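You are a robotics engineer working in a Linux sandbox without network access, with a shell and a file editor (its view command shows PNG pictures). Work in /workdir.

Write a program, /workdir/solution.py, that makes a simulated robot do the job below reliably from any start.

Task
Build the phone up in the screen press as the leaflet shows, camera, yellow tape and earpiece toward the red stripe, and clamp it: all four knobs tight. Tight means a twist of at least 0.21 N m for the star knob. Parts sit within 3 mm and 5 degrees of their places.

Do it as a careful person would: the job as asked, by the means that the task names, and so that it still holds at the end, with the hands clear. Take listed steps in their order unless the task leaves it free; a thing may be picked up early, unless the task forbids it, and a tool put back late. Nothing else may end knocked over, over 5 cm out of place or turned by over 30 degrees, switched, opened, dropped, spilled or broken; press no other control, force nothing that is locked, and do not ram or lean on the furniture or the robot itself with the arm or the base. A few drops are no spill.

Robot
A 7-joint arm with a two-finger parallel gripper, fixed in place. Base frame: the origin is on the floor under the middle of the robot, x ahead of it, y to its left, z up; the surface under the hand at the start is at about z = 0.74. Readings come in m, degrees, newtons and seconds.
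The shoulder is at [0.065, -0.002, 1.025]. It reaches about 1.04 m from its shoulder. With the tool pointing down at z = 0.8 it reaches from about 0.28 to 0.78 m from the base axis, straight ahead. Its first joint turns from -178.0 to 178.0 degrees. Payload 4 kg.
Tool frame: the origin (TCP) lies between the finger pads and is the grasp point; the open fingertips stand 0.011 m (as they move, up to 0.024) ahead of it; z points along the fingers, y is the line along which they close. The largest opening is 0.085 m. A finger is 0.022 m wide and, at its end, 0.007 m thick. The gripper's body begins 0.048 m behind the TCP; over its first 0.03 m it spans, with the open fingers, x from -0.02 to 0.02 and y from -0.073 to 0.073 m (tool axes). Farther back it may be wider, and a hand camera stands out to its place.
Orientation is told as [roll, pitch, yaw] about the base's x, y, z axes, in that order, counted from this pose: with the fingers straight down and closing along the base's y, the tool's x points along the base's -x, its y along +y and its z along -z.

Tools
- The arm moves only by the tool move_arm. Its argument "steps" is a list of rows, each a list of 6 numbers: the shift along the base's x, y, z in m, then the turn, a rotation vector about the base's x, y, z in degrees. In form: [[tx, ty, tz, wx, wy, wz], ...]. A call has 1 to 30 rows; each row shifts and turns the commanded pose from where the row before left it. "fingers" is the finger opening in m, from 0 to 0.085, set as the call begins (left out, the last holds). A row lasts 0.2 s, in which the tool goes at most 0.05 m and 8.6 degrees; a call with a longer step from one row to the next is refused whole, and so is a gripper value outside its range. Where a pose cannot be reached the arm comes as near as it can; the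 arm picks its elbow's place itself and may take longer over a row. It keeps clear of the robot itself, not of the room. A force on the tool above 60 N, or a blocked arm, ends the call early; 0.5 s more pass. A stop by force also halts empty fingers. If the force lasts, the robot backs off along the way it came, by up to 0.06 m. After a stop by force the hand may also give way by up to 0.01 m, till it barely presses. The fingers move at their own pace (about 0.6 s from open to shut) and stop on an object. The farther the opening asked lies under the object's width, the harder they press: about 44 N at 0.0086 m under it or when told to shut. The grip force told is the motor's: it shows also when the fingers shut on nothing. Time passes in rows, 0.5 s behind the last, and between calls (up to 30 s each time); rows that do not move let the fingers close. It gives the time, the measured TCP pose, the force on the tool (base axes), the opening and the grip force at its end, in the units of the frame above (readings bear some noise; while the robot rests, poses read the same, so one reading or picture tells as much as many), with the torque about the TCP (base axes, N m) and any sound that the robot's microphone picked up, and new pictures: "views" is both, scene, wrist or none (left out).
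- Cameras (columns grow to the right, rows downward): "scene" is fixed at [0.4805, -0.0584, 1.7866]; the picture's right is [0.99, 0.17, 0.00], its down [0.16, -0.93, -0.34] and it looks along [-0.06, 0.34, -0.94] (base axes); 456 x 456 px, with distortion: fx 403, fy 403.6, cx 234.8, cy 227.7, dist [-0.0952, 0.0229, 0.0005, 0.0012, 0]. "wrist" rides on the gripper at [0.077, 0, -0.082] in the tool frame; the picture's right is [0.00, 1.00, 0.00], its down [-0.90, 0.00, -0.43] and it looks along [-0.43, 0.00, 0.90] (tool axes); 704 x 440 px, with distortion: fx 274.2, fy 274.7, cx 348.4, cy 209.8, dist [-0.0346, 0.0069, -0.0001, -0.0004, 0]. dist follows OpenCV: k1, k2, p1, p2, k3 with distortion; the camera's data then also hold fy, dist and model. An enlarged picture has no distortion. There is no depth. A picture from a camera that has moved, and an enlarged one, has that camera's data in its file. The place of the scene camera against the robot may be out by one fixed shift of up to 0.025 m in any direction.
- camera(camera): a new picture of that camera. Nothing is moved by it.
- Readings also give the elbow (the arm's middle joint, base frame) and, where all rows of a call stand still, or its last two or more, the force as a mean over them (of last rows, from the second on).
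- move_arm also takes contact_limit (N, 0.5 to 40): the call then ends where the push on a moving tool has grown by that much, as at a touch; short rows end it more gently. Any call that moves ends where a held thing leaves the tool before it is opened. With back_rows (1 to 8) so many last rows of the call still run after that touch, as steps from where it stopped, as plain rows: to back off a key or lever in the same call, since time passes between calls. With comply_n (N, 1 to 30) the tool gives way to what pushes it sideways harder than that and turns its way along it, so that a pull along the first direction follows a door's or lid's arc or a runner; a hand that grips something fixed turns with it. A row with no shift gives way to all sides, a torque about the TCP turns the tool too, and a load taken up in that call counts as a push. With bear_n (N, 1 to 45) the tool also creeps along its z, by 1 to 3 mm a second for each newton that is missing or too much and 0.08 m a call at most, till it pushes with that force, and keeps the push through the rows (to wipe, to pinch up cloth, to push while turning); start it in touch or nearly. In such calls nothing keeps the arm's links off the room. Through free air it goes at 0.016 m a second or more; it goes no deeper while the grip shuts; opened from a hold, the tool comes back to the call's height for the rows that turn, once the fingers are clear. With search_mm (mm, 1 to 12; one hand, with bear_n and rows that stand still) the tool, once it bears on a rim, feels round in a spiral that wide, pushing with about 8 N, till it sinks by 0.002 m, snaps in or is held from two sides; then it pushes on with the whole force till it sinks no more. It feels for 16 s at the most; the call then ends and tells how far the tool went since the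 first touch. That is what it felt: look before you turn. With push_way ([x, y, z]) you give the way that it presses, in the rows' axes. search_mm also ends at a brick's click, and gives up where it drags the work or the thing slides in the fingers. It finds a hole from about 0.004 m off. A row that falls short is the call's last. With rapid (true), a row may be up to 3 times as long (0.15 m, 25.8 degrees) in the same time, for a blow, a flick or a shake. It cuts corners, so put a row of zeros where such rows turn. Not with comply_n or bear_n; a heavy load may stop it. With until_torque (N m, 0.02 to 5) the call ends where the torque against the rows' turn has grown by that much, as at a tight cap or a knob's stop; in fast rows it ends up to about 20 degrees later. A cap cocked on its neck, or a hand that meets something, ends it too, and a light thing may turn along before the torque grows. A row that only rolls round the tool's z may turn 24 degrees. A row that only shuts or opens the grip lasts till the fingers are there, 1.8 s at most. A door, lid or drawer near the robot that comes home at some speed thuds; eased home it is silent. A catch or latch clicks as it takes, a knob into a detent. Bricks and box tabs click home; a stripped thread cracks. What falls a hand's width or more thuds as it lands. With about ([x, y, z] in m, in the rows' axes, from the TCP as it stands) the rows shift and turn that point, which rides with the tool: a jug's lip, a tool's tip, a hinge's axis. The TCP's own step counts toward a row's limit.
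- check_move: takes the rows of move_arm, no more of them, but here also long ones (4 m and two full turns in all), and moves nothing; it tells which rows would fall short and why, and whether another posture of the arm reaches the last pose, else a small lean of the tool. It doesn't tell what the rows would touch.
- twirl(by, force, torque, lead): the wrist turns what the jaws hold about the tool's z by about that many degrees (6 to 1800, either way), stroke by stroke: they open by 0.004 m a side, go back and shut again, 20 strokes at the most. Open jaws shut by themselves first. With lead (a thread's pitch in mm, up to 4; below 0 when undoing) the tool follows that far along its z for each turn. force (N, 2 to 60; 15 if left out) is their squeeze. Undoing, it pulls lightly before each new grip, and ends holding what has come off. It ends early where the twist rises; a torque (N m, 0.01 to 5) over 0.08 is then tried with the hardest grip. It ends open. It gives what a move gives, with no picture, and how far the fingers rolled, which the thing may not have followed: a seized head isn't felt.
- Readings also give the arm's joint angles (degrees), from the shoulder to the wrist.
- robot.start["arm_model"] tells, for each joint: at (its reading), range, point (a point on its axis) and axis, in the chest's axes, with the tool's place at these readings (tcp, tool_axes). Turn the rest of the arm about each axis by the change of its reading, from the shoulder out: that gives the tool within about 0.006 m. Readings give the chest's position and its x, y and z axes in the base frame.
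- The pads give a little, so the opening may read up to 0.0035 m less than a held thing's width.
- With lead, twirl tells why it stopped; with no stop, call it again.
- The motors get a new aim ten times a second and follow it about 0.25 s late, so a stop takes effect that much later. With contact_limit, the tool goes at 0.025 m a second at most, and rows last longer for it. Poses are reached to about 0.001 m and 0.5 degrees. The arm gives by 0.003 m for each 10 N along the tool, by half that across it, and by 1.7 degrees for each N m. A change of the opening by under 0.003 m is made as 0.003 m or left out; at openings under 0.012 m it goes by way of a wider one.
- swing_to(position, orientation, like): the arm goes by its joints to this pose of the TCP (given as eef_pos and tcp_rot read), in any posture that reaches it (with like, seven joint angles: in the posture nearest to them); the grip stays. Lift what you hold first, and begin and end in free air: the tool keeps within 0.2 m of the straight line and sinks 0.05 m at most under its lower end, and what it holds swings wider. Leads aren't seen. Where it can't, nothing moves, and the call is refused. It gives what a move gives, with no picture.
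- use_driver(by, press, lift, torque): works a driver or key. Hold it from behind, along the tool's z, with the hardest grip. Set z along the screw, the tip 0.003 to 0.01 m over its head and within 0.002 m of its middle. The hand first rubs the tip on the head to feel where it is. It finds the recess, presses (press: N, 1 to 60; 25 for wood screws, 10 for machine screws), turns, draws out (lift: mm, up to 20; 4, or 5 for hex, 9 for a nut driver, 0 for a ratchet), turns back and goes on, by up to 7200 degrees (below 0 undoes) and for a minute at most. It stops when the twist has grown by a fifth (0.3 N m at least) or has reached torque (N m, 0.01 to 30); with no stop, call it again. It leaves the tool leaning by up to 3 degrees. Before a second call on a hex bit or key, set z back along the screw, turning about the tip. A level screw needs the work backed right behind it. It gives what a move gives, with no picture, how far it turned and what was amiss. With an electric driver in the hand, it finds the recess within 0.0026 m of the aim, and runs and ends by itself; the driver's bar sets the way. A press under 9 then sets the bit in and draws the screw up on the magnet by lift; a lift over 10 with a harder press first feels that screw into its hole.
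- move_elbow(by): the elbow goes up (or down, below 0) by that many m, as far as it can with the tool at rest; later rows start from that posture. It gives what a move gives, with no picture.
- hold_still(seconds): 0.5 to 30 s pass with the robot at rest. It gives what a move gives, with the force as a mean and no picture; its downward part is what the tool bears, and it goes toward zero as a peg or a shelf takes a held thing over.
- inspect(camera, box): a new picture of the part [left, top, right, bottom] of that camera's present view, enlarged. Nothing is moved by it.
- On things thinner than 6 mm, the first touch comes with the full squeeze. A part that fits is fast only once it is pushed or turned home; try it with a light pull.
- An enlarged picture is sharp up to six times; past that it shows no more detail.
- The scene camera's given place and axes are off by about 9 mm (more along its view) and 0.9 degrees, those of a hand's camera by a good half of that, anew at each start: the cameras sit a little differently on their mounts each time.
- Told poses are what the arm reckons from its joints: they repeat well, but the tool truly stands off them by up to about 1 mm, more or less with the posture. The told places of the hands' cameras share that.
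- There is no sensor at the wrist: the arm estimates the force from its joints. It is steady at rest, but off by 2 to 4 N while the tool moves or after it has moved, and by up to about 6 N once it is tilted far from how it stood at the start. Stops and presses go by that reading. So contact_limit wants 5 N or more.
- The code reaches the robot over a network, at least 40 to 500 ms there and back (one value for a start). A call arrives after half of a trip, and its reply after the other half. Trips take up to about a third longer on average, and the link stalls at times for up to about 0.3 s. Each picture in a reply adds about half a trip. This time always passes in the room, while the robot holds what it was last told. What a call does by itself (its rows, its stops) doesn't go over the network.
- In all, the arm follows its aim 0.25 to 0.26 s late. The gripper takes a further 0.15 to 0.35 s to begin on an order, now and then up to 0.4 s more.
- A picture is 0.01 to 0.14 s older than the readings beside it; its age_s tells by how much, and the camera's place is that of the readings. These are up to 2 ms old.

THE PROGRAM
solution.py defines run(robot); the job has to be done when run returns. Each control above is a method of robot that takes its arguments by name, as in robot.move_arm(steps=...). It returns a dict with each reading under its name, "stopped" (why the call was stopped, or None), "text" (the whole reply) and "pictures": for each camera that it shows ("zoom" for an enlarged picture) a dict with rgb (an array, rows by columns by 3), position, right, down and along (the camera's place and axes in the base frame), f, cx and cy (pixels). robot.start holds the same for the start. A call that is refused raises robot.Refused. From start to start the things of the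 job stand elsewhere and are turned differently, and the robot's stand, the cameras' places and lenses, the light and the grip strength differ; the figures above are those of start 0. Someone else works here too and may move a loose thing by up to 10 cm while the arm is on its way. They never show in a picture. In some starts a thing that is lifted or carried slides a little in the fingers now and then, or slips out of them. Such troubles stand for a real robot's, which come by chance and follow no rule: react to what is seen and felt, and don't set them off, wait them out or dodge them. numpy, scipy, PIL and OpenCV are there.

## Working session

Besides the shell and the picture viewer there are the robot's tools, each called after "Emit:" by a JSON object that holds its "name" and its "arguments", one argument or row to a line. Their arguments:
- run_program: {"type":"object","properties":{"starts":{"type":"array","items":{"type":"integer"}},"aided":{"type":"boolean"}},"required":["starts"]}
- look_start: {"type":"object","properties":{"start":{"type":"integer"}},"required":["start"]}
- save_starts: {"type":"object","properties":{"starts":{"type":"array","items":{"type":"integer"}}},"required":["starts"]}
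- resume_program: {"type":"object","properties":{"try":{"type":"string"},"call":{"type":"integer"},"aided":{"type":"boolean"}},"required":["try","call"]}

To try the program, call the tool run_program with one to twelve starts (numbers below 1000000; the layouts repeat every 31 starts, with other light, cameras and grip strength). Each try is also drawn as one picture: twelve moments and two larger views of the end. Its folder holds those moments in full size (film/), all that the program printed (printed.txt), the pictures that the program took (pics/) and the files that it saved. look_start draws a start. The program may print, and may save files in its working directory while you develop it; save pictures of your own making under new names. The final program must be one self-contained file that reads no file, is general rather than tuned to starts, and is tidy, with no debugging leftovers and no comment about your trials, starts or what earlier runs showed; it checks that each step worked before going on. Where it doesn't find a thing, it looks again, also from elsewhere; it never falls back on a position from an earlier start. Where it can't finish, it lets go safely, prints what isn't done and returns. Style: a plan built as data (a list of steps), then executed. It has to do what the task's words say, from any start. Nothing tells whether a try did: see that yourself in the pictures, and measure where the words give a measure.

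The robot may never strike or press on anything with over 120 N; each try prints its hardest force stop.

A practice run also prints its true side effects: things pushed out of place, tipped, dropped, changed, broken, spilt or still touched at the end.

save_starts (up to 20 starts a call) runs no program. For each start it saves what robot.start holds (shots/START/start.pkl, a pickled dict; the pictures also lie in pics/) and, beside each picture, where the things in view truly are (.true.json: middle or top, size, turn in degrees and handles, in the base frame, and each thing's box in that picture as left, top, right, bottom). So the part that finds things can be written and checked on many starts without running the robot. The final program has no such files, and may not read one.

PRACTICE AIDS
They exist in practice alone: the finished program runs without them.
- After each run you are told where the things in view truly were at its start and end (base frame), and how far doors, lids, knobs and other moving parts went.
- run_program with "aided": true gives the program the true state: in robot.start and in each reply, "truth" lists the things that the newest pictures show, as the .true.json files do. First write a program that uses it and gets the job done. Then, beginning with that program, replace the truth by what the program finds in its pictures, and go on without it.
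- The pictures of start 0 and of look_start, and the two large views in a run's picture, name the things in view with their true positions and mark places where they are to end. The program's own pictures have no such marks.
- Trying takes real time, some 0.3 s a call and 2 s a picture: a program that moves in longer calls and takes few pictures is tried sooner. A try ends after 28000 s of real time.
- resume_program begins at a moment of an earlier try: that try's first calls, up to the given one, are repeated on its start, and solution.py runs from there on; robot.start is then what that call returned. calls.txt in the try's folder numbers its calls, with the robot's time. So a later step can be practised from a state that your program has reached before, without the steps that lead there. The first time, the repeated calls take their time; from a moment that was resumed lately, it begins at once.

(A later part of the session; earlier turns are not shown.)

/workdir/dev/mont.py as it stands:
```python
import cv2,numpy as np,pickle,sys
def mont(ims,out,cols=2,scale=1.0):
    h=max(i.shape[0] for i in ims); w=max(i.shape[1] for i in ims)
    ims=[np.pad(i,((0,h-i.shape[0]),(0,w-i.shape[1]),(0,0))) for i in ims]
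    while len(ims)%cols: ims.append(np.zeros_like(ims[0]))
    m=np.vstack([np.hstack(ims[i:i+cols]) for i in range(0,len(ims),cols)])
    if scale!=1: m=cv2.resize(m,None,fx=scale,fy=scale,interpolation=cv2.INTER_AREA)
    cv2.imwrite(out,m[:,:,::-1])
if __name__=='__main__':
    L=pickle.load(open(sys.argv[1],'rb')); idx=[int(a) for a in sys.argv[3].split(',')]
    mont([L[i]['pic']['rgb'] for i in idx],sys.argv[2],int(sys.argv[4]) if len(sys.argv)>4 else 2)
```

```bash
cd /workdir; cat src/45_recognise.py src/50_arm.py src/55_grips.py
```

```text
# ---------------------------------------------------------------- how a small part lies

SMALL_PAINTS = {STOP: ('blue',), KNOB: ('plain', 'yellow'), SPACER: ('yellow',)}
SPINS = {STOP: np.arange(0, 360, 12), KNOB: np.arange(0, 60, 10), SPACER: [0]}

# The ways in which a part rests on a level top: which of its directions is up, and how
# many times it must be set down anew before it can be built in.
RESTS = {
    STOP: [((0, 0, 1), 0), ((-0.48, -0.48, 0.735), 0), ((-0.58, 0, 0.815), 0), ((0, -0.58, 0.815), 0),
           ((1, 0, 0), 1), ((0, 1, 0), 1), ((-1, -1, 0), 1), ((0, 0, -1), 2)],
    KNOB: [((0, 0, 1), 0), ((0, 0, -1), 2)] + [(turn(Z, spin) @ X, 1) for spin in (0, 15, 30, 45)],
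    SPACER: [((0, 0, 1), 0), ((0, 0, -1), 0), ((1, 0, 0), 1)]}


@lru_cache(maxsize=None)
def attitudes(shape):
    """Evenly spread attitudes of a shape."""
    k = np.arange(300) + 0.5
    z, a = 1 - 2 * k / len(k), k * np.pi * (3 - np.sqrt(5))
    axes = np.vstack([Z, -Z, np.c_[np.sqrt(1 - z * z) * np.cos(a), np.sqrt(1 - z * z) * np.sin(a), z]])
    spins = np.array([turn(Z, spin) for spin in SPINS[shape]])
    return np.vstack([aligning(Z, axis) @ spins for axis in axes])


def patch(shape, view, near, others):
    """The mask of the part's paint about a place in a picture, or None."""
    shares = paints(view, 1.5)
    mask = sum(shares[..., PAINTS.index(paint)] for paint in SMALL_PAINTS[shape]) > 0.5
    scale = view.scale(near)
    mask &= ~view.cover(view.hand)
    if shape is KNOB:
        mask &= ~view.cover([(solid, T) for solid, T in others if solid.tint != 'red' and T[2, 3] > near[2] - 0.01])
    size = int(2.5 * MM * scale) | 1
    kernel = cv2.getStructuringElement(cv2.MORPH_ELLIPSE, (size, size))
    mask = cv2.morphologyEx(cv2.morphologyEx(np.uint8(mask), cv2.MORPH_CLOSE, kernel), cv2.MORPH_OPEN, kernel)
    _, labels, stats, middles = cv2.connectedComponentsWithStats(mask)
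    areas = stats[:, 4] / (scale * MM) ** 2
    off = np.linalg.norm(middles - view.project(near), axis=1) / scale
    fitting = [k for k in range(1, len(areas)) if areas[k] > 70 and off[k] < 0.022]
    return labels == min(fitting, key=lambda k: off[k]) if fitting else None


def outline_fit(shape, views, masks, near, turns):
    """For each attitude, the pose whose outlines come closest to the masks; the closest first."""
    normals, limits = [], []
    for view, mask in zip(views, masks):
        rays = view.rays(cv2.convexHull(cv2.findNonZero(np.uint8(mask))))
        sight = unit(rays.mean(0))
        side = aligning(Z, sight) @ circle(0, 0, 1 / MM, 0, 20).T
        slopes = ((rays / (rays @ sight)[:, None]) @ side).max(0)
        normals.append(unit(side.T - slopes[:, None] * sight))
        limits.append(normals[-1] @ (view.eye - near))
    normals, limits = np.vstack(normals), np.concatenate(limits)
    corners = np.float32(shape.points[ConvexHull(shape.points).vertices] - shape.middle)
    gaps = limits - np.vstack([(np.float32(normals @ some) @ corners.T).max(2)
                               for some in np.array_split(turns, 1 + len(turns) // 300)])
    places = gaps @ normals @ np.linalg.inv(normals.T @ normals + 0.02 * np.eye(3))
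    misfit = np.abs(gaps - places @ normals.T).mean(1)
    return [pose(turns[k], near + places[k] - turns[k] @ shape.middle) for k in np.argsort(misfit)[:400]]


def unlike(shape, poses, count, degrees):
    """The first few poses that differ from each other."""
    chosen = []
    for T in poses:
        gaps = (angle(T[:3, 2], other[:3, 2]) if shape is SPACER else apart(T, other)[1] for other in chosen)
        if len(chosen) < count and min(gaps, default=180) > degrees:
            chosen.append(T)
    return chosen


def lowest(shape, T):
    points = apply(T, shape.points)
    return points[points[:, 2].argmin()]


def rest_of(shape, T):
    """The pose nearest to T in which the part would rest, and its count of set-downs."""
    ups = [(unit(up), count) for up, count in RESTS[shape]]
    if shape is not STOP:
        ups[2:] = [(unit(np.r_[T[2, :2], 0]), 1)]
    up, count = max(ups, key=lambda rest: rest[0] @ T[2, :3])
    R, middle = aligning(T[:3, :3] @ up, Z) @ T[:3, :3], apply(T, shape.middle)
    return pose(R, middle - R @ shape.middle), count


def likeness(shape, T, views, masks):
    """How well a pose explains the masks and the paints in them, from 0 to 1."""
    shares = []
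    for view, mask in zip(views, masks):
        cover = view.cover(placed(shape, T))
        shares.append((cover & mask).sum() / (cover | mask).sum())
        if shape is KNOB:
            star, hub = view.cover(placed(shape, T)[:-1]), view.cover(placed(shape, T)[-1:])
            hub &= True if T[:3, 2] @ (view.eye - apply(T, [0, 0, 8.5 * MM])) < 0 else ~star
            brass = mask & (paints(view, 1.5)[..., PAINTS.index('yellow')] > 0.5)
            shares[-1] -= 0.5 * (brass ^ hub).sum() / cover.sum()
    return np.mean(shares)


def recognise(shape, views, near, ground, others):
    """The best fit of a small part to enlarged pictures, and its lead over the other ways to lie."""
    seen = [(view, patch(shape, view, near, others)) for view in views]
    seen = [(view, mask) for view, mask in seen if mask is not None]
    if len(seen) < 2:
        return Fit(np.eye(4), 0.0, 0), 0.0
    views, masks = zip(*seen)

    def worth(result):
        foot = lowest(shape, result.T)
        below = ground(foot), ground(apply(result.T, shape.middle))
        afloat = max(foot[2] - min(below), below[0] - foot[2], 2 * MM) / MM - 2
        return (result.score + likeness(shape, result.T, views, masks)) / 2 - min(0.04 * afloat, 0.2)

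    resting = []
    for up, _ in RESTS[shape]:
        turns = np.array([turn(Z, yaw) @ aligning(unit(up), Z) for yaw in range(0, 360, 3)])
        if shape is not STOP and abs(up[2]) == 1:
            turns = turns[:20 if shape is KNOB else 1]
        for T in unlike(shape, outline_fit(shape, views, masks, near, turns), 14 if shape is KNOB else 2, 7):
            for level in {ground(near + 8 * MM * way) for way in (X, -X, Y, -Y)}:
                resting.append(slide(shape, shifted(T, Z * (level - lowest(shape, T)[2])), views, 7, others))
    resting.sort(key=lambda result: -result.score - 0.5 * likeness(shape, result.T, views, masks))
    starts = [result.T for result in resting[:4]]
    starts += [fit(shape, T, views, (4, 2), belief(T, (6, 6, 6), (40, 40, 40)), others, 0.1).T
               for T in unlike(shape, outline_fit(shape, views, masks, near, attitudes(shape)), 4, 28)]
    fine = [fit(shape, T, views, (1.5, 1, 0.7, 0.4), belief(T, (4, 4, 4), (15, 15, 15)), others, 0.4) for T in starts]
    best, *rest = sorted((Fit(result.T, worth(result), result.count) for result in fine), key=lambda f: -f.score)
    rivals = [other.score for other in rest if 30 < angle(other.T[:3, 2], best.T[:3, 2]) < (150 if shape is SPACER else 181)]
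    return best, best.score - max(rivals, default=0)


# ---------------------------------------------------------------- the arm

class Chain:
    """The arm's kinematics, from the model that the robot gives."""

    def __init__(self, start):
        model = start['arm_model']
        chest = pose(Rotation.from_matrix(np.transpose(start['chest axes'])).as_matrix(), start['chest position'])
        self.at, self.range = np.array(model['at']), np.array(model['range'])
        self.points = apply(chest, model['point'])
        self.axes = unit(np.array(model['axis']) @ chest[:3, :3].T)
        self.tool = chest @ pose(Rotation.from_matrix(np.transpose(model['tool_axes'])).as_matrix(), model['tcp'])
        self.shoulder = np.r_[self.points[0, :2], self.points[1, 2]]
        joints = [self.points[1], self.points[3], self.points[5], self.tool[:3, 3]]
        self.upper, self.fore, self.hand = np.linalg.norm(np.diff(joints, axis=0), axis=1)

    def forward(self, joints):
        T = np.eye(4)
        for point, axis, change in zip(self.points, self.axes, joints - self.at):
            R = turn(axis, change)
            T = T @ pose(R, point - R @ point)
        return T @ self.tool

    @staticmethod
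    def way(a, b, step):
        """The joint angles between two postures."""
        return np.linspace(a, b, int(np.abs(b - a).max() / step) + 3)[1:-1]

    def posture(self, T, spare=0.0):
        """Joint angles for a tool pose with the elbow up, or None where it is not reached with ease."""
        wrist = T[:3, 3] - self.hand * T[:3, 2] - self.shoulder
        span, out = np.linalg.norm(wrist), np.hypot(*wrist[:2])
        if span > self.upper + self.fore - 0.006 - spare or out < 0.17:
            return None
        elbow = np.arccos((span ** 2 - self.upper ** 2 - self.fore ** 2) / (2 * self.upper * self.fore))
        lift = np.arctan2(out, wrist[2]) - np.arctan2(self.fore * np.sin(elbow), self.upper + self.fore * np.cos(elbow))
        base, lift, elbow = heading(wrist), np.degrees(lift), np.degrees(elbow)
        R = (turn(Z, base) @ turn(Y, lift + elbow)).T @ T[:3, :3] @ turn(Z, 180)
        bend = angle(R[:, 2], Z)
        joints = np.array([base, lift, 0, elbow, -heading(R[:, 2]), bend, -heading([-R[2, 0], R[2, 1]])])
        margin = np.array([5, 5, 5, 5, 40, 4, 8])
        inside = (joints > self.range[:, 0] + margin) & (joints < self.range[:, 1] - margin)
        return joints if inside.all() and bend > 14 else None


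def tool_pose(reading):
    return pose(Rotation.from_euler('xyz', reading['tcp_rot'], degrees=True).as_matrix() @ DOWN, reading['eef_pos'])


def rows_between(A, B, step=0.04, spin=8.0):
    d = difference(B, A)
    row = np.r_[d[:3], np.degrees(d[3:])]
    n = int(max(1, np.ceil(np.linalg.norm(row[:3]) / step), np.ceil(np.linalg.norm(row[3:]) / spin)))
    return [(row / n).tolist()] * n


REST = [0.0] * 6


class Arm:
    """Moves and pictures. `T` is the tool's measured pose and `aim` the commanded one."""

    def __init__(self, robot):
        self.robot, self.chain = robot, Chain(robot.start)
        self.note(robot.start)
        self.aim = self.T
        self.lens = View(robot.start['pictures']['wrist'])
        self.camera = inv(self.T) @ self.lens.told
        self.mount = np.eye(4)

    def note(self, reading):
        self.reading = reading
        self.T = tool_pose(reading)
        self.joints = np.array(reading['joint angles'])
        self.opening = reading['opening']
        self.force = np.array(reading['wrist_force'])
        return reading

    def rows(self, rows, **options):
        """Run rows; tells whether they ran to their end."""
        for first in range(0, len(rows), 30):
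            some = rows[first:first + 30]
            self.note(self.robot.move_arm(steps=some, **options))
            for row in some:
                self.aim = nudged(self.aim, np.r_[row[:3], np.radians(row[3:])])
            shift, spin = apart(self.aim, self.T)
            if self.reading['stopped'] or 'bear_n' in options or shift > 8 * MM or spin > 3:
                self.aim = self.T
                return False
        return True

    def line(self, T, step=0.04, **options):
        return self.rows(rows_between(self.aim, T, step) + [REST], **options)

    def shift(self, by, step=0.04, **options):
        return self.line(shifted(self.aim, by), step, **options)

    def fingers(self, opening):
        self.rows([REST] * 2, fingers=float(np.clip(opening, 0, 0.085)))
        for _ in range(4):
            before = self.opening
            self.rows([REST])
            if abs(self.opening - before) < 0.15 * MM:
                break

    def swing(self, T, joints):
        """Go to a pose by the joints, or else by rows along the same way; tells whether it got there."""
        orientation = Rotation.from_matrix(T[:3, :3] @ DOWN).as_euler('xyz', degrees=True)
        try:
            self.note(self.robot.swing_to(position=T[:3, 3].tolist(), orientation=orientation.tolist(),
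                                          like=joints.tolist()))
        except self.robot.Refused:
            print('DEBUG swing refused', T[:3, 3], joints)
            way = [self.aim] + [self.chain.forward(q) for q in self.chain.way(self.joints, joints, 6)] + [T]
            return self.rows(sum(map(rows_between, way, way[1:]), []) + [REST])
        arrived = not self.reading['stopped'] and apart(T, self.T)[0] < 8 * MM
        self.aim = T if arrived else self.T
        return arrived

    def settle(self, T, room=3 * MM, within=0.2 * MM, tries=4):
        """Come to a pose exactly. The joints stick, so each try comes in by the same short run."""
        sideways = unit(np.cross(Z, T[:3, 3] - self.chain.shoulder))
        aim = T
        for _ in range(tries):
            away = nudged(aim, np.r_[room * (sideways + Z), -T[:3, 2] * np.radians(1.2)])
            if not self.rows(rows_between(self.aim, away) + [REST] + rows_between(away, aim) + [REST]):
                return False
            shift, spin = apart(T, self.T)
            if shift < within and spin < 0.2:
                break
            aim = nudged(aim, difference(T, self.T))
        return True

    def view(self, picture):
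        return View(picture, self.mount, [(solid, self.T) for solid in hand_solids(self.opening)])

    def picture(self):
        return self.view(self.robot.camera(camera='wrist')['pictures']['wrist'])

    def zoom(self, points, border=0.006):
        """An enlarged picture from the hand that shows the points."""
        self.lens.T = self.T @ self.camera @ self.mount
        pixels = self.lens.project(points)
        extra = border * self.lens.scale(np.mean(points, 0))
        low, high = pixels.min(0) - extra, pixels.max(0) + extra
        size = self.lens.size
        half = size / 2 * np.clip(((high - low) / size).max(), 1 / 6, 0.99)
        middle = np.clip((low + high) / 2, half, size - half)
        box = np.round(np.r_[middle - half, middle + half]).astype(int).tolist()
        return self.view(self.robot.inspect(camera='wrist', box=box)['pictures']['zoom'])

    def looking(self, target, distance, R):
        """The tool pose, turned as R, that has the target at this distance in the picture's middle."""
        camera = self.camera @ self.mount
        return pose(R, target - R @ (distance * camera[:3, 2] + camera[:3, 3]))


# ---------------------------------------------------------------- how the parts can be held

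@dataclass(eq=False)
class Grip:
    """The tool's pose in a part's frame, the part's width there and how weak a hold that is."""
    T: np.ndarray
    width: float
    weakness: float = 0.0


def grip_at(axis, way, point, width):
    """The tool pose that closes along `axis`, points along `way` and has its fingertips at `point`."""
    return pose(np.column_stack([np.cross(axis, way), axis, way]), point - way * fingertip(width))


def plain_grips(axis, width, tips):
    return [Grip(grip_at(side * axis, -Z, np.array(tips) * MM, width * MM), width * MM) for side in (1, -1)]


def slanted_grips(axis, width, corner, across, along, weakness=0.0):
    """Grips from all sides on a patch (mm) that both pads can press."""
    spots = (np.array(corner) + [a * np.array(across) + b * np.array(along)
                                 for a, b in product(np.linspace(0, 1, 7), np.linspace(0, 1, 13))]) * MM
    axis, grips = unit(axis), []
    first = -Z if abs(axis[2]) < 0.5 else X
    for way in (turn(axis, spin) @ first for spin in np.arange(0, 360, 7.5)):
        deep, wide = (spots - spots.mean(0)) @ way, (spots - spots.mean(0)) @ np.cross(axis, way)
        for depth, aside in product(np.arange(-1, 6, 1.0) * MM, np.array([0, -3, 3, -6, 6]) * MM):
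            share = np.mean((deep < depth - 0.5 * MM) & (np.abs(wide - aside) < 10.5 * MM))
            point = spots.mean(0) + depth * way + aside * np.cross(axis, way)
            cost = weakness + 6 * (1 - share) ** 2 + abs(aside) / (8 * MM)
            grips += [Grip(grip_at(side * axis, way, point, width * MM), width * MM, cost)
                      for side in (1, -1) if share > 0.38]
    return grips


@lru_cache(maxsize=None)
def grips_of(shape):
    if shape is STOP:
        return (slanted_grips(Y, 21, (-6, 4.5, 0), (9, 0, 0), (0, 0, 12))
                + slanted_grips(X, 21, (4.5, -6, 0), (0, 9, 0), (0, 0, 12))
                + slanted_grips((1, -1, 0), 29.7, (4.5, 4.5, 0), (0, 0, 0), (0, 0, 12), 0.5)
                + slanted_grips(Z, 23, (-1.8, -1.8, 2), (3.6, 0, 0), (0, 3.6, 0), 3))
    if shape is SPACER:
        grips = slanted_grips(Z, 10, (-6, -6, 5), (12, 0, 0), (0, 12, 0), 1)
        for spin in range(0, 180, 15):
            grips += slanted_grips(turn(Z, spin) @ X, 19, (0, 0, 0), (0, 0, 0), (0, 0, 10))
        return grips
    if shape is KNOB:
        grips = []
        for spin in range(0, 180, 30):
            width, weakness = (29.3, 0.7) if spin % 60 == 0 else (26.0, 0.0)
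            grips += slanted_grips(turn(Z, spin) @ X, width, (0, 0, 9), (0, 0, 0), (0, 0, 10.5), weakness)
        return grips
    axis, width, tips = {HOUSING: (Y, 58, (0, 0, 2.2)), BOARD: (Y, 44, (-4, 0, 1.7)), BATTERY: (Y, 50, (0, 0, 2.0)),
                         SCREEN: (Y, 58, (0, 0, 0.3)), PAD: (Y, 58, (0, 0, 2.2)), BAR: (X, 20, (0, 0, 2.2))}[shape]
    return plain_grips(axis, width, tips)
```

```bash
cd /workdir; cat src/60_bench.py src/65_move.py; cat dev/rec.py dev/t3.py dev/viz.py
```

```text
# ---------------------------------------------------------------- what is known of the bench

TABLE_LEVEL, REACH = 0.74, 0.98
FLAT_PARTS = {HOUSING: 1, BOARD: 1, BATTERY: 1, SCREEN: 1, PAD: 1, BAR: 2}
SMALL_PARTS = (STOP, KNOB, SPACER)
ROUGH = {STOP: cylinder(0, 0, 15, -12, 12), KNOB: cylinder(0, 0, 17, -12, 14), SPACER: cylinder(0, 0, 12, -12, 6)}


@dataclass(eq=False)
class Thing:
    """A part. Until it is `measured`, a small part's pose tells no more than its place."""
    shape: Shape
    T: np.ndarray
    measured: bool = False
    misses: int = 0

    @property
    def rough(self):
        return self.shape in ROUGH and not self.measured

    @property
    def middle(self):
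        return self.T[:3, 3] if self.rough else apply(self.T, self.shape.middle)

    @property
    def solids(self):
        return [ROUGH[self.shape]] if self.rough else self.shape.solids


class Bench:
    """The table, the fixtures on it, the loose parts and those that are built in."""

    def __init__(self, shoulder):
        self.shoulder, self.level, self.outline = shoulder, TABLE_LEVEL, None
        self.fixtures, self.loose, self.built = {}, [], []

    @property
    def press(self):
        return self.fixtures[PRESS]

    def inland(self, points):
        """How far points lie inside the table's edge."""
        return -(points[..., :2] @ self.outline[:, :2].T + self.outline[:, 2]).max(-1)

    def bodies(self, but=None):
        fixed = [(solid, T) for shape, T in self.fixtures.items() for solid in shape.solids]
        return fixed + [(solid, thing.T) for thing in self.built + self.loose
                        if thing is not but and not thing.rough for solid in thing.solids]

    def firm(self, but=None):
        """The obstacles that must not be touched."""
        result = [Box(pose(p=(0, 0, self.level - 1)), np.array([3, 3, 1.0]))]
        for shape, T in self.fixtures.items():
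            if shape is LEAFLET:
                result += boxes([block(-216, 216, 0, 345, -40, 3)], T @ LEAFLET_LEAN)
                result += boxes([block(-216, 216, 160, 260, 0, 150), block(-216, 216, 10, 260, 0, 6)], T)
            else:
                result += boxes(shape.solids, T)
        for thing in self.built + [thing for thing in self.loose if thing.shape in FLAT_PARTS]:
            if thing is not but:
                result += boxes(thing.solids, thing.T)
        return result

    def movable(self, but=None):
        return [box for thing in self.loose if thing is not but and thing.shape in SMALL_PARTS
                for box in boxes(thing.solids, thing.T)]

    def ground(self, point):
        """The height of what a thing at this place lies on."""
        heights = [self.level]
        for shape, T in self.fixtures.items():
            for box in boxes(shape.solids, T) if shape is not LEAFLET else ():
                if box.half[:2].min() > 8 * MM and (np.abs(apply(inv(box.T), point))[:2] < box.half[:2]).all():
                    heights.append(box.T[2, 3] + box.half[2])
        return max(heights)

    def chart(self, views, middle, half, cell=2 * MM):
        """A chart of a place, and which of its cells are free table top."""
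        screens = placed(LEAFLET, self.fixtures[LEAFLET]) if LEAFLET in self.fixtures else []
        chart = Chart(views, np.r_[middle[:2], self.level + 14 * MM], half, cell, screens)
        near = np.linalg.norm((chart.points - self.shoulder)[..., :2], axis=-1) < REACH
        if self.outline is None:
            _, labels, stats, _ = cv2.connectedComponentsWithStats(np.uint8(chart.shares['table'] > 0.6))
            if len(stats) < 2 or stats[1:, 4].max() * cell ** 2 < 0.05:
                raise Trouble('the table is not in sight')
            table = labels == 1 + stats[1:, 4].argmax()
            edge = table & (cv2.erode(np.uint8(table), None, borderValue=0) == 0)
            self.outline = ConvexHull(chart.points[edge][:, :2]).equations
        return chart, near & chart.seen & (self.inland(chart.points) > -12 * MM)

    def find_fixtures(self, views):
        chart, free = self.chart(views, self.shoulder, REACH + 0.1, 2.5 * MM)
        for shape in (LEAFLET, PRESS, TRAY, RACK):
            T, score = chart.find(shape.pattern, free)
            if score > 0.6 and not (shape is PRESS and PRESS in self.fixtures):
                T[2, 3] = self.level + (PRESS_HEIGHT * MM if shape is PRESS else 0)
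                if shape is not PRESS:
                    T = fit(shape, T, views, (10, 5, 2), belief(T, (8, 8, 0.1), (0.01, 0.01, 3)), self.bodies()).T
                self.fixtures[shape] = T
                taken = (T @ flat(0, 0.5), 215, 500) if shape is LEAFLET else (T, 95, 66)
                free &= ~chart.inside(*taken)

    def find_flat(self, shape, chart, free):
        """The likeliest place of a flat part in a chart, or None."""
        for thing in self.built + self.loose:
            if thing.shape in FLAT_PARTS:
                free = free & ~chart.inside(thing.T, *(thing.shape.points.max(0)[:2] / MM))
        T, score = chart.find(shape.pattern, free & (self.inland(chart.points) > 0.02))
        T[2, 3] = self.level + REST_HEIGHT * MM
        return Thing(shape, T) if score > 0.6 else None

    def find_small(self, chart, free):
        """The small parts in a chart."""
        bare = ~chart.inside(self.press, 99, 70) & ~chart.inside(self.press, 118, 15)
        for thing in self.built + self.loose:
            if thing.shape in FLAT_PARTS:
                bare &= ~chart.inside(thing.T, *(thing.shape.points.max(0)[:2] / MM + 4))
        found = []
        for shape, paint, core, areas in ((STOP, 'blue', 6, (110, 1400)), (KNOB, 'plain', 10, (190, 1900)),
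                                          (SPACER, 'yellow', 3, (130, 1100))):
            size = int(core * MM / chart.cell) | 1
            mask = cv2.morphologyEx(np.uint8((chart.shares[paint] > 0.5) & free & bare), cv2.MORPH_OPEN,
                                    cv2.getStructuringElement(cv2.MORPH_ELLIPSE, (size, size)))
            count, labels = cv2.connectedComponents(mask)
            blobs = []
            for blob in (labels == k for k in range(1, count)):
                middle, area = chart.points[blob].mean(0), blob.sum() * (chart.cell / MM) ** 2
                away = np.linalg.norm(chart.points - middle, axis=-1) / MM
                ring = (away > 21) & (away < 27) & bare
                apart_from_rest = (chart.shares['ground'] + chart.shares['blue'])[ring].mean() if ring.any() else 0
                quality = chart.shares[paint][blob].mean() * apart_from_rest * min(self.inland(middle) / 0.03 + 0.7, 1)
                on_knob = any(thing.shape is KNOB and np.linalg.norm((thing.middle - middle)[:2]) < 17 * MM
                              for thing in found)
                if areas[0] < area < areas[1] and away[blob].max() < 35 and quality > 0.35 and not on_knob:
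                    blobs.append((-quality, len(blobs), flat(*middle[:2], self.ground(middle) + 12 * MM)))
            wanted = 4 - sum(thing.shape is shape for thing in self.built)
            found += [Thing(shape, T) for _, _, T in sorted(blobs)[:wanted]]
            print('DEBUG', paint, [round(-b[0], 2) for b in sorted(blobs)])
        return found

    def find_parts(self, views):
        """List anew all parts that are not built in."""
        chart, free = self.chart(views, self.shoulder, REACH)
        self.loose = []
        for shape, count in FLAT_PARTS.items():
            home = self.fixtures.get(RACK if shape is BAR else TRAY)
            areas = [free] if home is None else [free & chart.inside(home, 150, 150), free]
            for _ in range(count - sum(thing.shape is shape for thing in self.built)):
                thing = next(filter(None, (self.find_flat(shape, chart, area) for area in areas)), None)
                self.loose += [thing] if thing else []
        self.loose += self.find_small(chart, free)


# ---------------------------------------------------------------- getting about and looking

OPEN = 0.085


class Scout:
    """Takes the hand about the bench without touching anything, and measures with its camera."""

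    def __init__(self, robot):
        self.arm = Arm(robot)
        self.bench = Bench(self.arm.chain.shoulder)
        self.held = None

    def outward(self, point):
        return unit((point - self.bench.shoulder) * [1, 1, 0])

    def hull(self):
        """Points on the hand and on what it holds, in the tool's frame."""
        points = [hand_skin(self.arm.opening)]
        if self.held:
            points.append(apply(self.held.T, part_skin(self.held.shape)))
        return np.vstack(points)

    def aloft(self, azimuth, out=0.52):
        """A pose high over the bench, with the wrist in the middle of its range."""
        return pose(turn(Z, azimuth - 90) @ DOWN,
                    self.bench.shoulder * [1, 1, 0] + turn(Z, azimuth) @ [out, 0, self.bench.level + 0.3])

    def travel(self, goal):
        """Swing to a pose, by the lowest route that is clear."""
        arm, chain = self.arm, self.arm.chain
        points, obstacles = self.hull(), self.bench.firm() + self.bench.movable()
        ends = [clearance(apply(T, points), obstacles) for T in (arm.T, goal)]

        def clear(a, b):
            for T in map(chain.forward, chain.way(a, b, 2.5)):
                need = min([14 * MM] + [room - 3 * MM + 0.3 * apart(T, end)[0] for room, end in zip(ends, (arm.T, goal))])
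                if clearance(apply(T, points), obstacles) < need:
                    return False
            return True

        def raised(T, by):
            options = (shifted(T, by * (Z - back * self.outward(T[:3, 3]))) for back in (0, 0.5, 1, 2))
            return next((T for T in options if chain.posture(T) is not None), T)

        routes = [[]]
        for by in (0.03, 0.06, 0.1, 0.15):
            routes += [[raised(goal, by)], [raised(arm.T, by)], [raised(arm.T, by), raised(goal, by)]]
        hubs = [self.aloft(heading(self.outward(T[:3, 3])), 0.45) for T in (arm.T, goal)]
        routes += [hubs, [raised(arm.T, 0.08)] + hubs + [raised(goal, 0.08)]]
        for route in routes:
            postures = [chain.posture(T) for T in route + [goal]]
            if all(q is not None for q in postures) and all(map(clear, [arm.joints] + postures, postures)):
                for T, joints in zip(route + [goal], postures):
                    if not arm.swing(T, joints):
                        raise Trouble('the arm was stopped on its way')
                return
        raise Trouble('no clear way for the arm')

    def viewpoint(self, target, distances, earlier=(), leans=(0, 20, 35), outline=None):
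        """A free tool pose that sees the target, from another side than the earlier views did."""
        arm, out = self.arm, self.outward(target)
        options = []
        for distance, lean, yaw in product(distances, leans, range(-180, 180, 20)):
            T = arm.looking(target, distance, turn(np.cross(out, Z), lean) @ turn(Z, heading(out) + yaw) @ DOWN)
            joints = arm.chain.posture(T, 0.01)
            if joints is not None:
                eye = (T @ arm.camera)[:3, 3]
                spread = min([angle(eye - target, view.eye - target) for view in earlier] + [48])
                cost = (np.abs(joints - arm.joints).max() / 25 + abs(lean) / 4 + (distance - distances[0]) * 100
                        + max(angle(eye - target, Z) - 35, 0) / 2 - spread / 2)
                options.append((cost, len(options), T, eye))
        points, obstacles = self.hull(), self.bench.firm() + self.bench.movable()
        tall = placed(LEAFLET, self.bench.fixtures[LEAFLET]) if LEAFLET in self.bench.fixtures else []
        for _, _, T, eye in sorted(options):
            hidden = any(solid.hides(apply(inv(at), eye), apply(inv(at), [target])).any() for solid, at in tall)
            if not hidden and clearance(apply(T, points), obstacles) > 15 * MM:
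                return T
        raise Trouble('no place to look from')

    def sweep(self, out=0.52):
        """Pictures from above, to both sides for as far as the table goes."""
        first, views = 18 * round(heading(self.outward(self.arm.T[:3, 3])) / 18), []
        for step in (18, -18):
            for azimuth in np.arange(first + min(step, 0), np.sign(step) * 91, step):
                self.travel(self.aloft(azimuth, out))
                views.append(self.arm.picture())
                ahead = apply(flat(*self.bench.shoulder[:2], self.bench.level, azimuth - 8 + step / 2),
                              [(r, y, 0) for r in np.arange(0.4, 0.8, 0.02) for y in (-0.02, 0, 0.02)])
                seen = views[-1].sample(paints(views[-1])[..., 0], views[-1].project(ahead)[None])
                if seen.mean() < 0.03 and abs(azimuth - first) > 20:
                    break
        return views

    def calibrate(self):
        """Find the camera's true place on the hand, and the press's, from pictures of the press."""
        arm, bench = self.arm, self.bench
        views, found = [], []
        for leans in ((0, 10, 20),) * 4 + ((25, 30, 15),) * 2 + ((-20, -10, 15),):
            self.travel(self.viewpoint(bench.press[:3, 3], (0.26, 0.3), views, leans))
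            views.append(arm.zoom(apply(bench.press, PRESS.points), 0.02))
            result = locate(PRESS, bench.press, views[-1:], 26, belief(bench.press, (15, 15, 8), (1, 1, 3)))
            if result.score > 0.7:
                found.append(match(PRESS, result.T, views[-1], 0.6 * MM))
        if len(found) < 4:
            raise Trouble('the press is not seen well enough')

        def errors(d):
            for view in views:
                view.T = view.told @ nudged(arm.mount, d[:6])
            press = nudged(bench.press, d[6:])
            level = press[2, :2] / np.radians(0.01)
            return np.r_[np.concatenate([m.errors(press) * m.weights for m in found]) / (0.3 * MM), level,
                         d[:3] / (5 * MM), d[3:6] / np.radians(0.6)]

        d = least_squares(errors, np.zeros(12), loss='soft_l1', x_scale=MM).x
        arm.mount, bench.fixtures[PRESS] = nudged(arm.mount, d[:6]), levelled(nudged(bench.press, d[6:]))
        bench.level = bench.press[2, 3] - PRESS_HEIGHT * MM

    def survey(self):
        """Find the fixtures and the parts."""
        arm, bench, views = self.arm, self.bench, []
        for out in (0.52, 0.62, 0.42):
            views += self.sweep(out)
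            bench.outline = None
            bench.find_fixtures(views)
            if PRESS in bench.fixtures:
                break
        else:
            raise Trouble('the press is not in sight')
        self.calibrate()
        for view in views:
            view.T = view.told @ arm.mount
        bench.fixtures = {PRESS: bench.press}
        bench.find_fixtures(views)
        bench.find_parts(views)


import pickle,time as _time
LOG=[]
TAG=['']
_view=Arm.view
def _logged(self,picture):
    LOG.append(dict(pic=picture,T=self.T,opening=self.opening,mount=self.mount,tag=TAG[0],t=self.reading['t'])); return _view(self,picture)
Arm.view=_logged
NAMES={id(v):k for k,v in list(globals().items()) if isinstance(v,Shape)}
def dump_bench(b):
    th=lambda t:(NAMES[id(t.shape)],t.T,t.measured)
    return dict(level=b.level,outline=b.outline,fixtures={NAMES[id(k)]:v for k,v in b.fixtures.items()},loose=[th(t) for t in b.loose],built=[th(t) for t in b.built])
def save(**extra):
    pickle.dump(LOG,open('log.pkl','wb')); pickle.dump(extra,open('extra.pkl','wb'))
np.set_printoptions(suppress=True,precision=2,linewidth=170)
def show(T): return '%s yaw %.1f tilt %.1f'%(np.round(T[:3,3]*1000,1),heading(T[:3,0]),angle(T[:3,2],Z))
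def run(robot):
    s=Scout(robot); TAG[0]='survey'
    _c=s.calibrate
    def cal(): TAG[0]='cal'; _c()
    s.calibrate=cal
    try:
        s.survey()
        print('t',s.arm.reading['t'],'n',len(LOG),'mount',difference(s.arm.mount,np.eye(4))*1000,'press',show(s.bench.press))
        print([NAMES[id(t.shape)] for t in s.bench.loose])
        for k,t in enumerate(s.bench.loose):
            if t.shape in SMALL_PARTS:
                TAG[0]='small%d'%k; views=[]
                for i in range(3):
                    try: s.travel(s.viewpoint(t.middle,(0.17,0.21),views))
                    except Trouble as e: print(k,e); break
                    if i==0: s.arm.picture()
                    views.append(s.arm.zoom(t.middle+0.022*np.array([[1,1,0],[-1,-1,0],[1,-1,0],[-1,1,0]]),0))
        print('t',s.arm.reading['t'])
    finally:
        save(bench=dump_bench(s.bench),mount=s.arm.mount)
import cv2,numpy as np,pickle,glob,os,sys
sys.path.insert(0,'/workdir/dev')
from mont import mont
def load(upto='99'):
    src=''.join(open(f).read() for f in sorted(glob.glob('/workdir/src/*.py')) if os.path.basename(f)[:2]<=upto)
    open('/workdir/dev/_sol.py','w').write(src)
    import importlib,_sol; importlib.reload(_sol); return _sol
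def overlay(S,view,items,others=(),gamma=0.7,reach=None):
    im=np.ascontiguousarray((255*(view.rgb/255.)**gamma).astype('u1'))
    for shape,T in items:
        p,px,n,t=S.edges_in_view(shape,T,view,others)
        for a,b in zip(px,n):
            cv2.circle(im,tuple(np.int32(a*16)),14,(0,255,0),-1,cv2.LINE_AA,4)
        if reach:
            m=S.match(shape,T,view,reach*1e-3,others); e=m.errors(T)*m.scale
            for a,b,k,w in zip(px,n,e,m.weights):
                if w<0.15: cv2.circle(im,tuple(np.int32(a*16)),24,(255,0,255),-1,cv2.LINE_AA,4)
                else: cv2.line(im,tuple(np.int32(a*16)),tuple(np.int32((a-b*k)*16)),(255,0,0),1,cv2.LINE_AA,4)
    return im
def rectify(S,view,T,x0,x1,y0,y1,z,res=8,grid=10):
    xs=np.arange(x0,x1,1/res); ys=np.arange(y1,y0,-1/res); A,B=np.meshgrid(xs,ys)
    im=view.sample(view.rgb,view.project(S.apply(T,np.stack([A,B,0*A+z],-1)*1e-3)))
    im=np.ascontiguousarray((255*(im/255.)**0.7).astype('u1'))
    if grid:
        for g in range(int(np.ceil(x0/grid))*grid,int(x1),grid):
            u=int(round((g-x0)*res)); im[::4,u]=(255,255,0); cv2.putText(im,str(g),(u+1,10),0,.35,(255,0,0))
        for g in range(int(np.ceil(y0/grid))*grid,int(y1),grid):
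            u=min(int(round((y1-g)*res)),len(ys)-1); im[u,::4]=(255,255,0); cv2.putText(im,str(g),(0,u-1),0,.35,(255,0,0))
    return im
def views_of(S,L,mount=None):
    return [S.View(l['pic'],l['mount'] if mount is None else mount,[(h,l['T']) for h in S.hand_solids(l['opening'])]) for l in L]
def bench_of(S,d):
    b=S.Bench(np.array([.06,0,1.025])); b.level,b.outline=d['level'],d['outline']
    b.fixtures={getattr(S,k):v for k,v in d['fixtures'].items()}
    b.loose=[S.Thing(getattr(S,k),T,m) for k,T,m in d['loose']]; b.built=[S.Thing(getattr(S,k),T,m) for k,T,m in d['built']]
    return b
def run_of(f): return pickle.load(open(f+'/log.pkl','rb')),pickle.load(open(f+'/extra.pkl','rb'))
COL=np.array([(0,140,120),(200,150,90),(0,0,255),(255,255,0),(255,0,0),(128,128,128),(127,127,127),(-128,-128,-128)],float)
def paint(S,ch): return np.ascontiguousarray(np.clip(np.dstack([ch.shares[p] for p in S.PAINTS])@COL,0,255).astype('u1')[::-1])
```

```bash
cd /workdir; ls runs; ls runs/013_start7; cat runs/013_start7/printed.txt; ls shots | head -30; cat dev/o9.py
```

```text
002_start1
003_start0
004_start0
005_start0
006_start0
007_start0
008_start13
009_start13
010_start0
010_start11
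010_start3
010_start5
011_start0
011_start13
012_start0
012_start13
013_start11
013_start16
013_start2
013_start3
013_start5
013_start7
calls.txt
extra.pkl
film
film.png
log.pkl
pics
printed.txt
solution.py
DEBUG blue [np.float32(0.96), np.float32(0.93), np.float32(0.92), np.float32(0.85)]
DEBUG plain [np.float32(0.95), np.float32(0.95), np.float32(0.93), np.float32(0.92), np.float32(0.8), np.float32(0.5)]
DEBUG yellow [np.float32(0.96), np.float32(0.94), np.float32(0.91), np.float32(0.9)]
t 66.0 n 14 mount [-1.62  1.86  3.2   6.2   8.25  6.13] press [473.8 290.2 757.7] yaw -44.5 tilt 0.0
['HOUSING', 'BOARD', 'BATTERY', 'SCREEN', 'PAD', 'BAR', 'BAR', 'STOP', 'STOP', 'STOP', 'STOP', 'KNOB', 'KNOB', 'KNOB', 'KNOB', 'SPACER', 'SPACER', 'SPACER', 'SPACER']
t 274.6
0
1
10
11
12
13
14
15
16
17
18
19
2
3
4
5
6
7
8
9
import sys,time; sys.path.insert(0,'dev')
from viz import *
S=load('69'); N={id(v):k for k,v in vars(S).items() if isinstance(v,S.Shape)}
np.set_printoptions(suppress=True,precision=2,linewidth=170)
ims=[]; kinds=sys.argv[1].split(',')
for f in sys.argv[2:]:
    L,E=run_of(f); b=bench_of(S,E['bench'])
    for k,t in enumerate(b.loose):
        V=views_of(S,[l for l in L if l['tag']=='small%d'%k][1:])
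        if len(V)<2 or N[id(t.shape)] not in kinds: continue
        t0=time.time(); r,lead=S.recognise(t.shape,V[:2],t.middle,b.ground,b.bodies()); dt=time.time()-t0
        if r.score==0: print(f[-8:],k,N[id(t.shape)],'none'); continue
        r3=S.fit(t.shape,r.T,V,(1.5,.8,.4),None,b.bodies(),0.4)
        pts=S.apply(r.T,t.shape.points); low=pts[pts[:,2].argmin()]
        print(f[-8:],k,N[id(t.shape)],'%.1fs score %.2f'%(dt,r.score),S.apply(r.T,t.shape.middle)*1000,'up',r.T[2,:3],'tilt %.1f off %.1f'%(S.angle(r.T[:3,2],S.Z),S.apart(r.T,S.rest_of(t.shape,r.T)[0])[1]),'low %.1f'%((low[2]-b.ground(low))*1000),'3v %.2f lead %.2f'%(r3.score,lead),np.array(S.apart(r3.T,r.T))*[1000,1])
        if r.score>0.3 and (r.score<0.76 or (t.shape is S.KNOB and S.angle(r.T[:3,2],S.Z)>5)): ims+=[cv2.resize(overlay(S,v,[(t.shape,r.T)],b.bodies())[:,131:573],(220,220),interpolation=cv2.INTER_AREA) for v in V[:2]]
mont(ims,'dev/m2.png',8)
```

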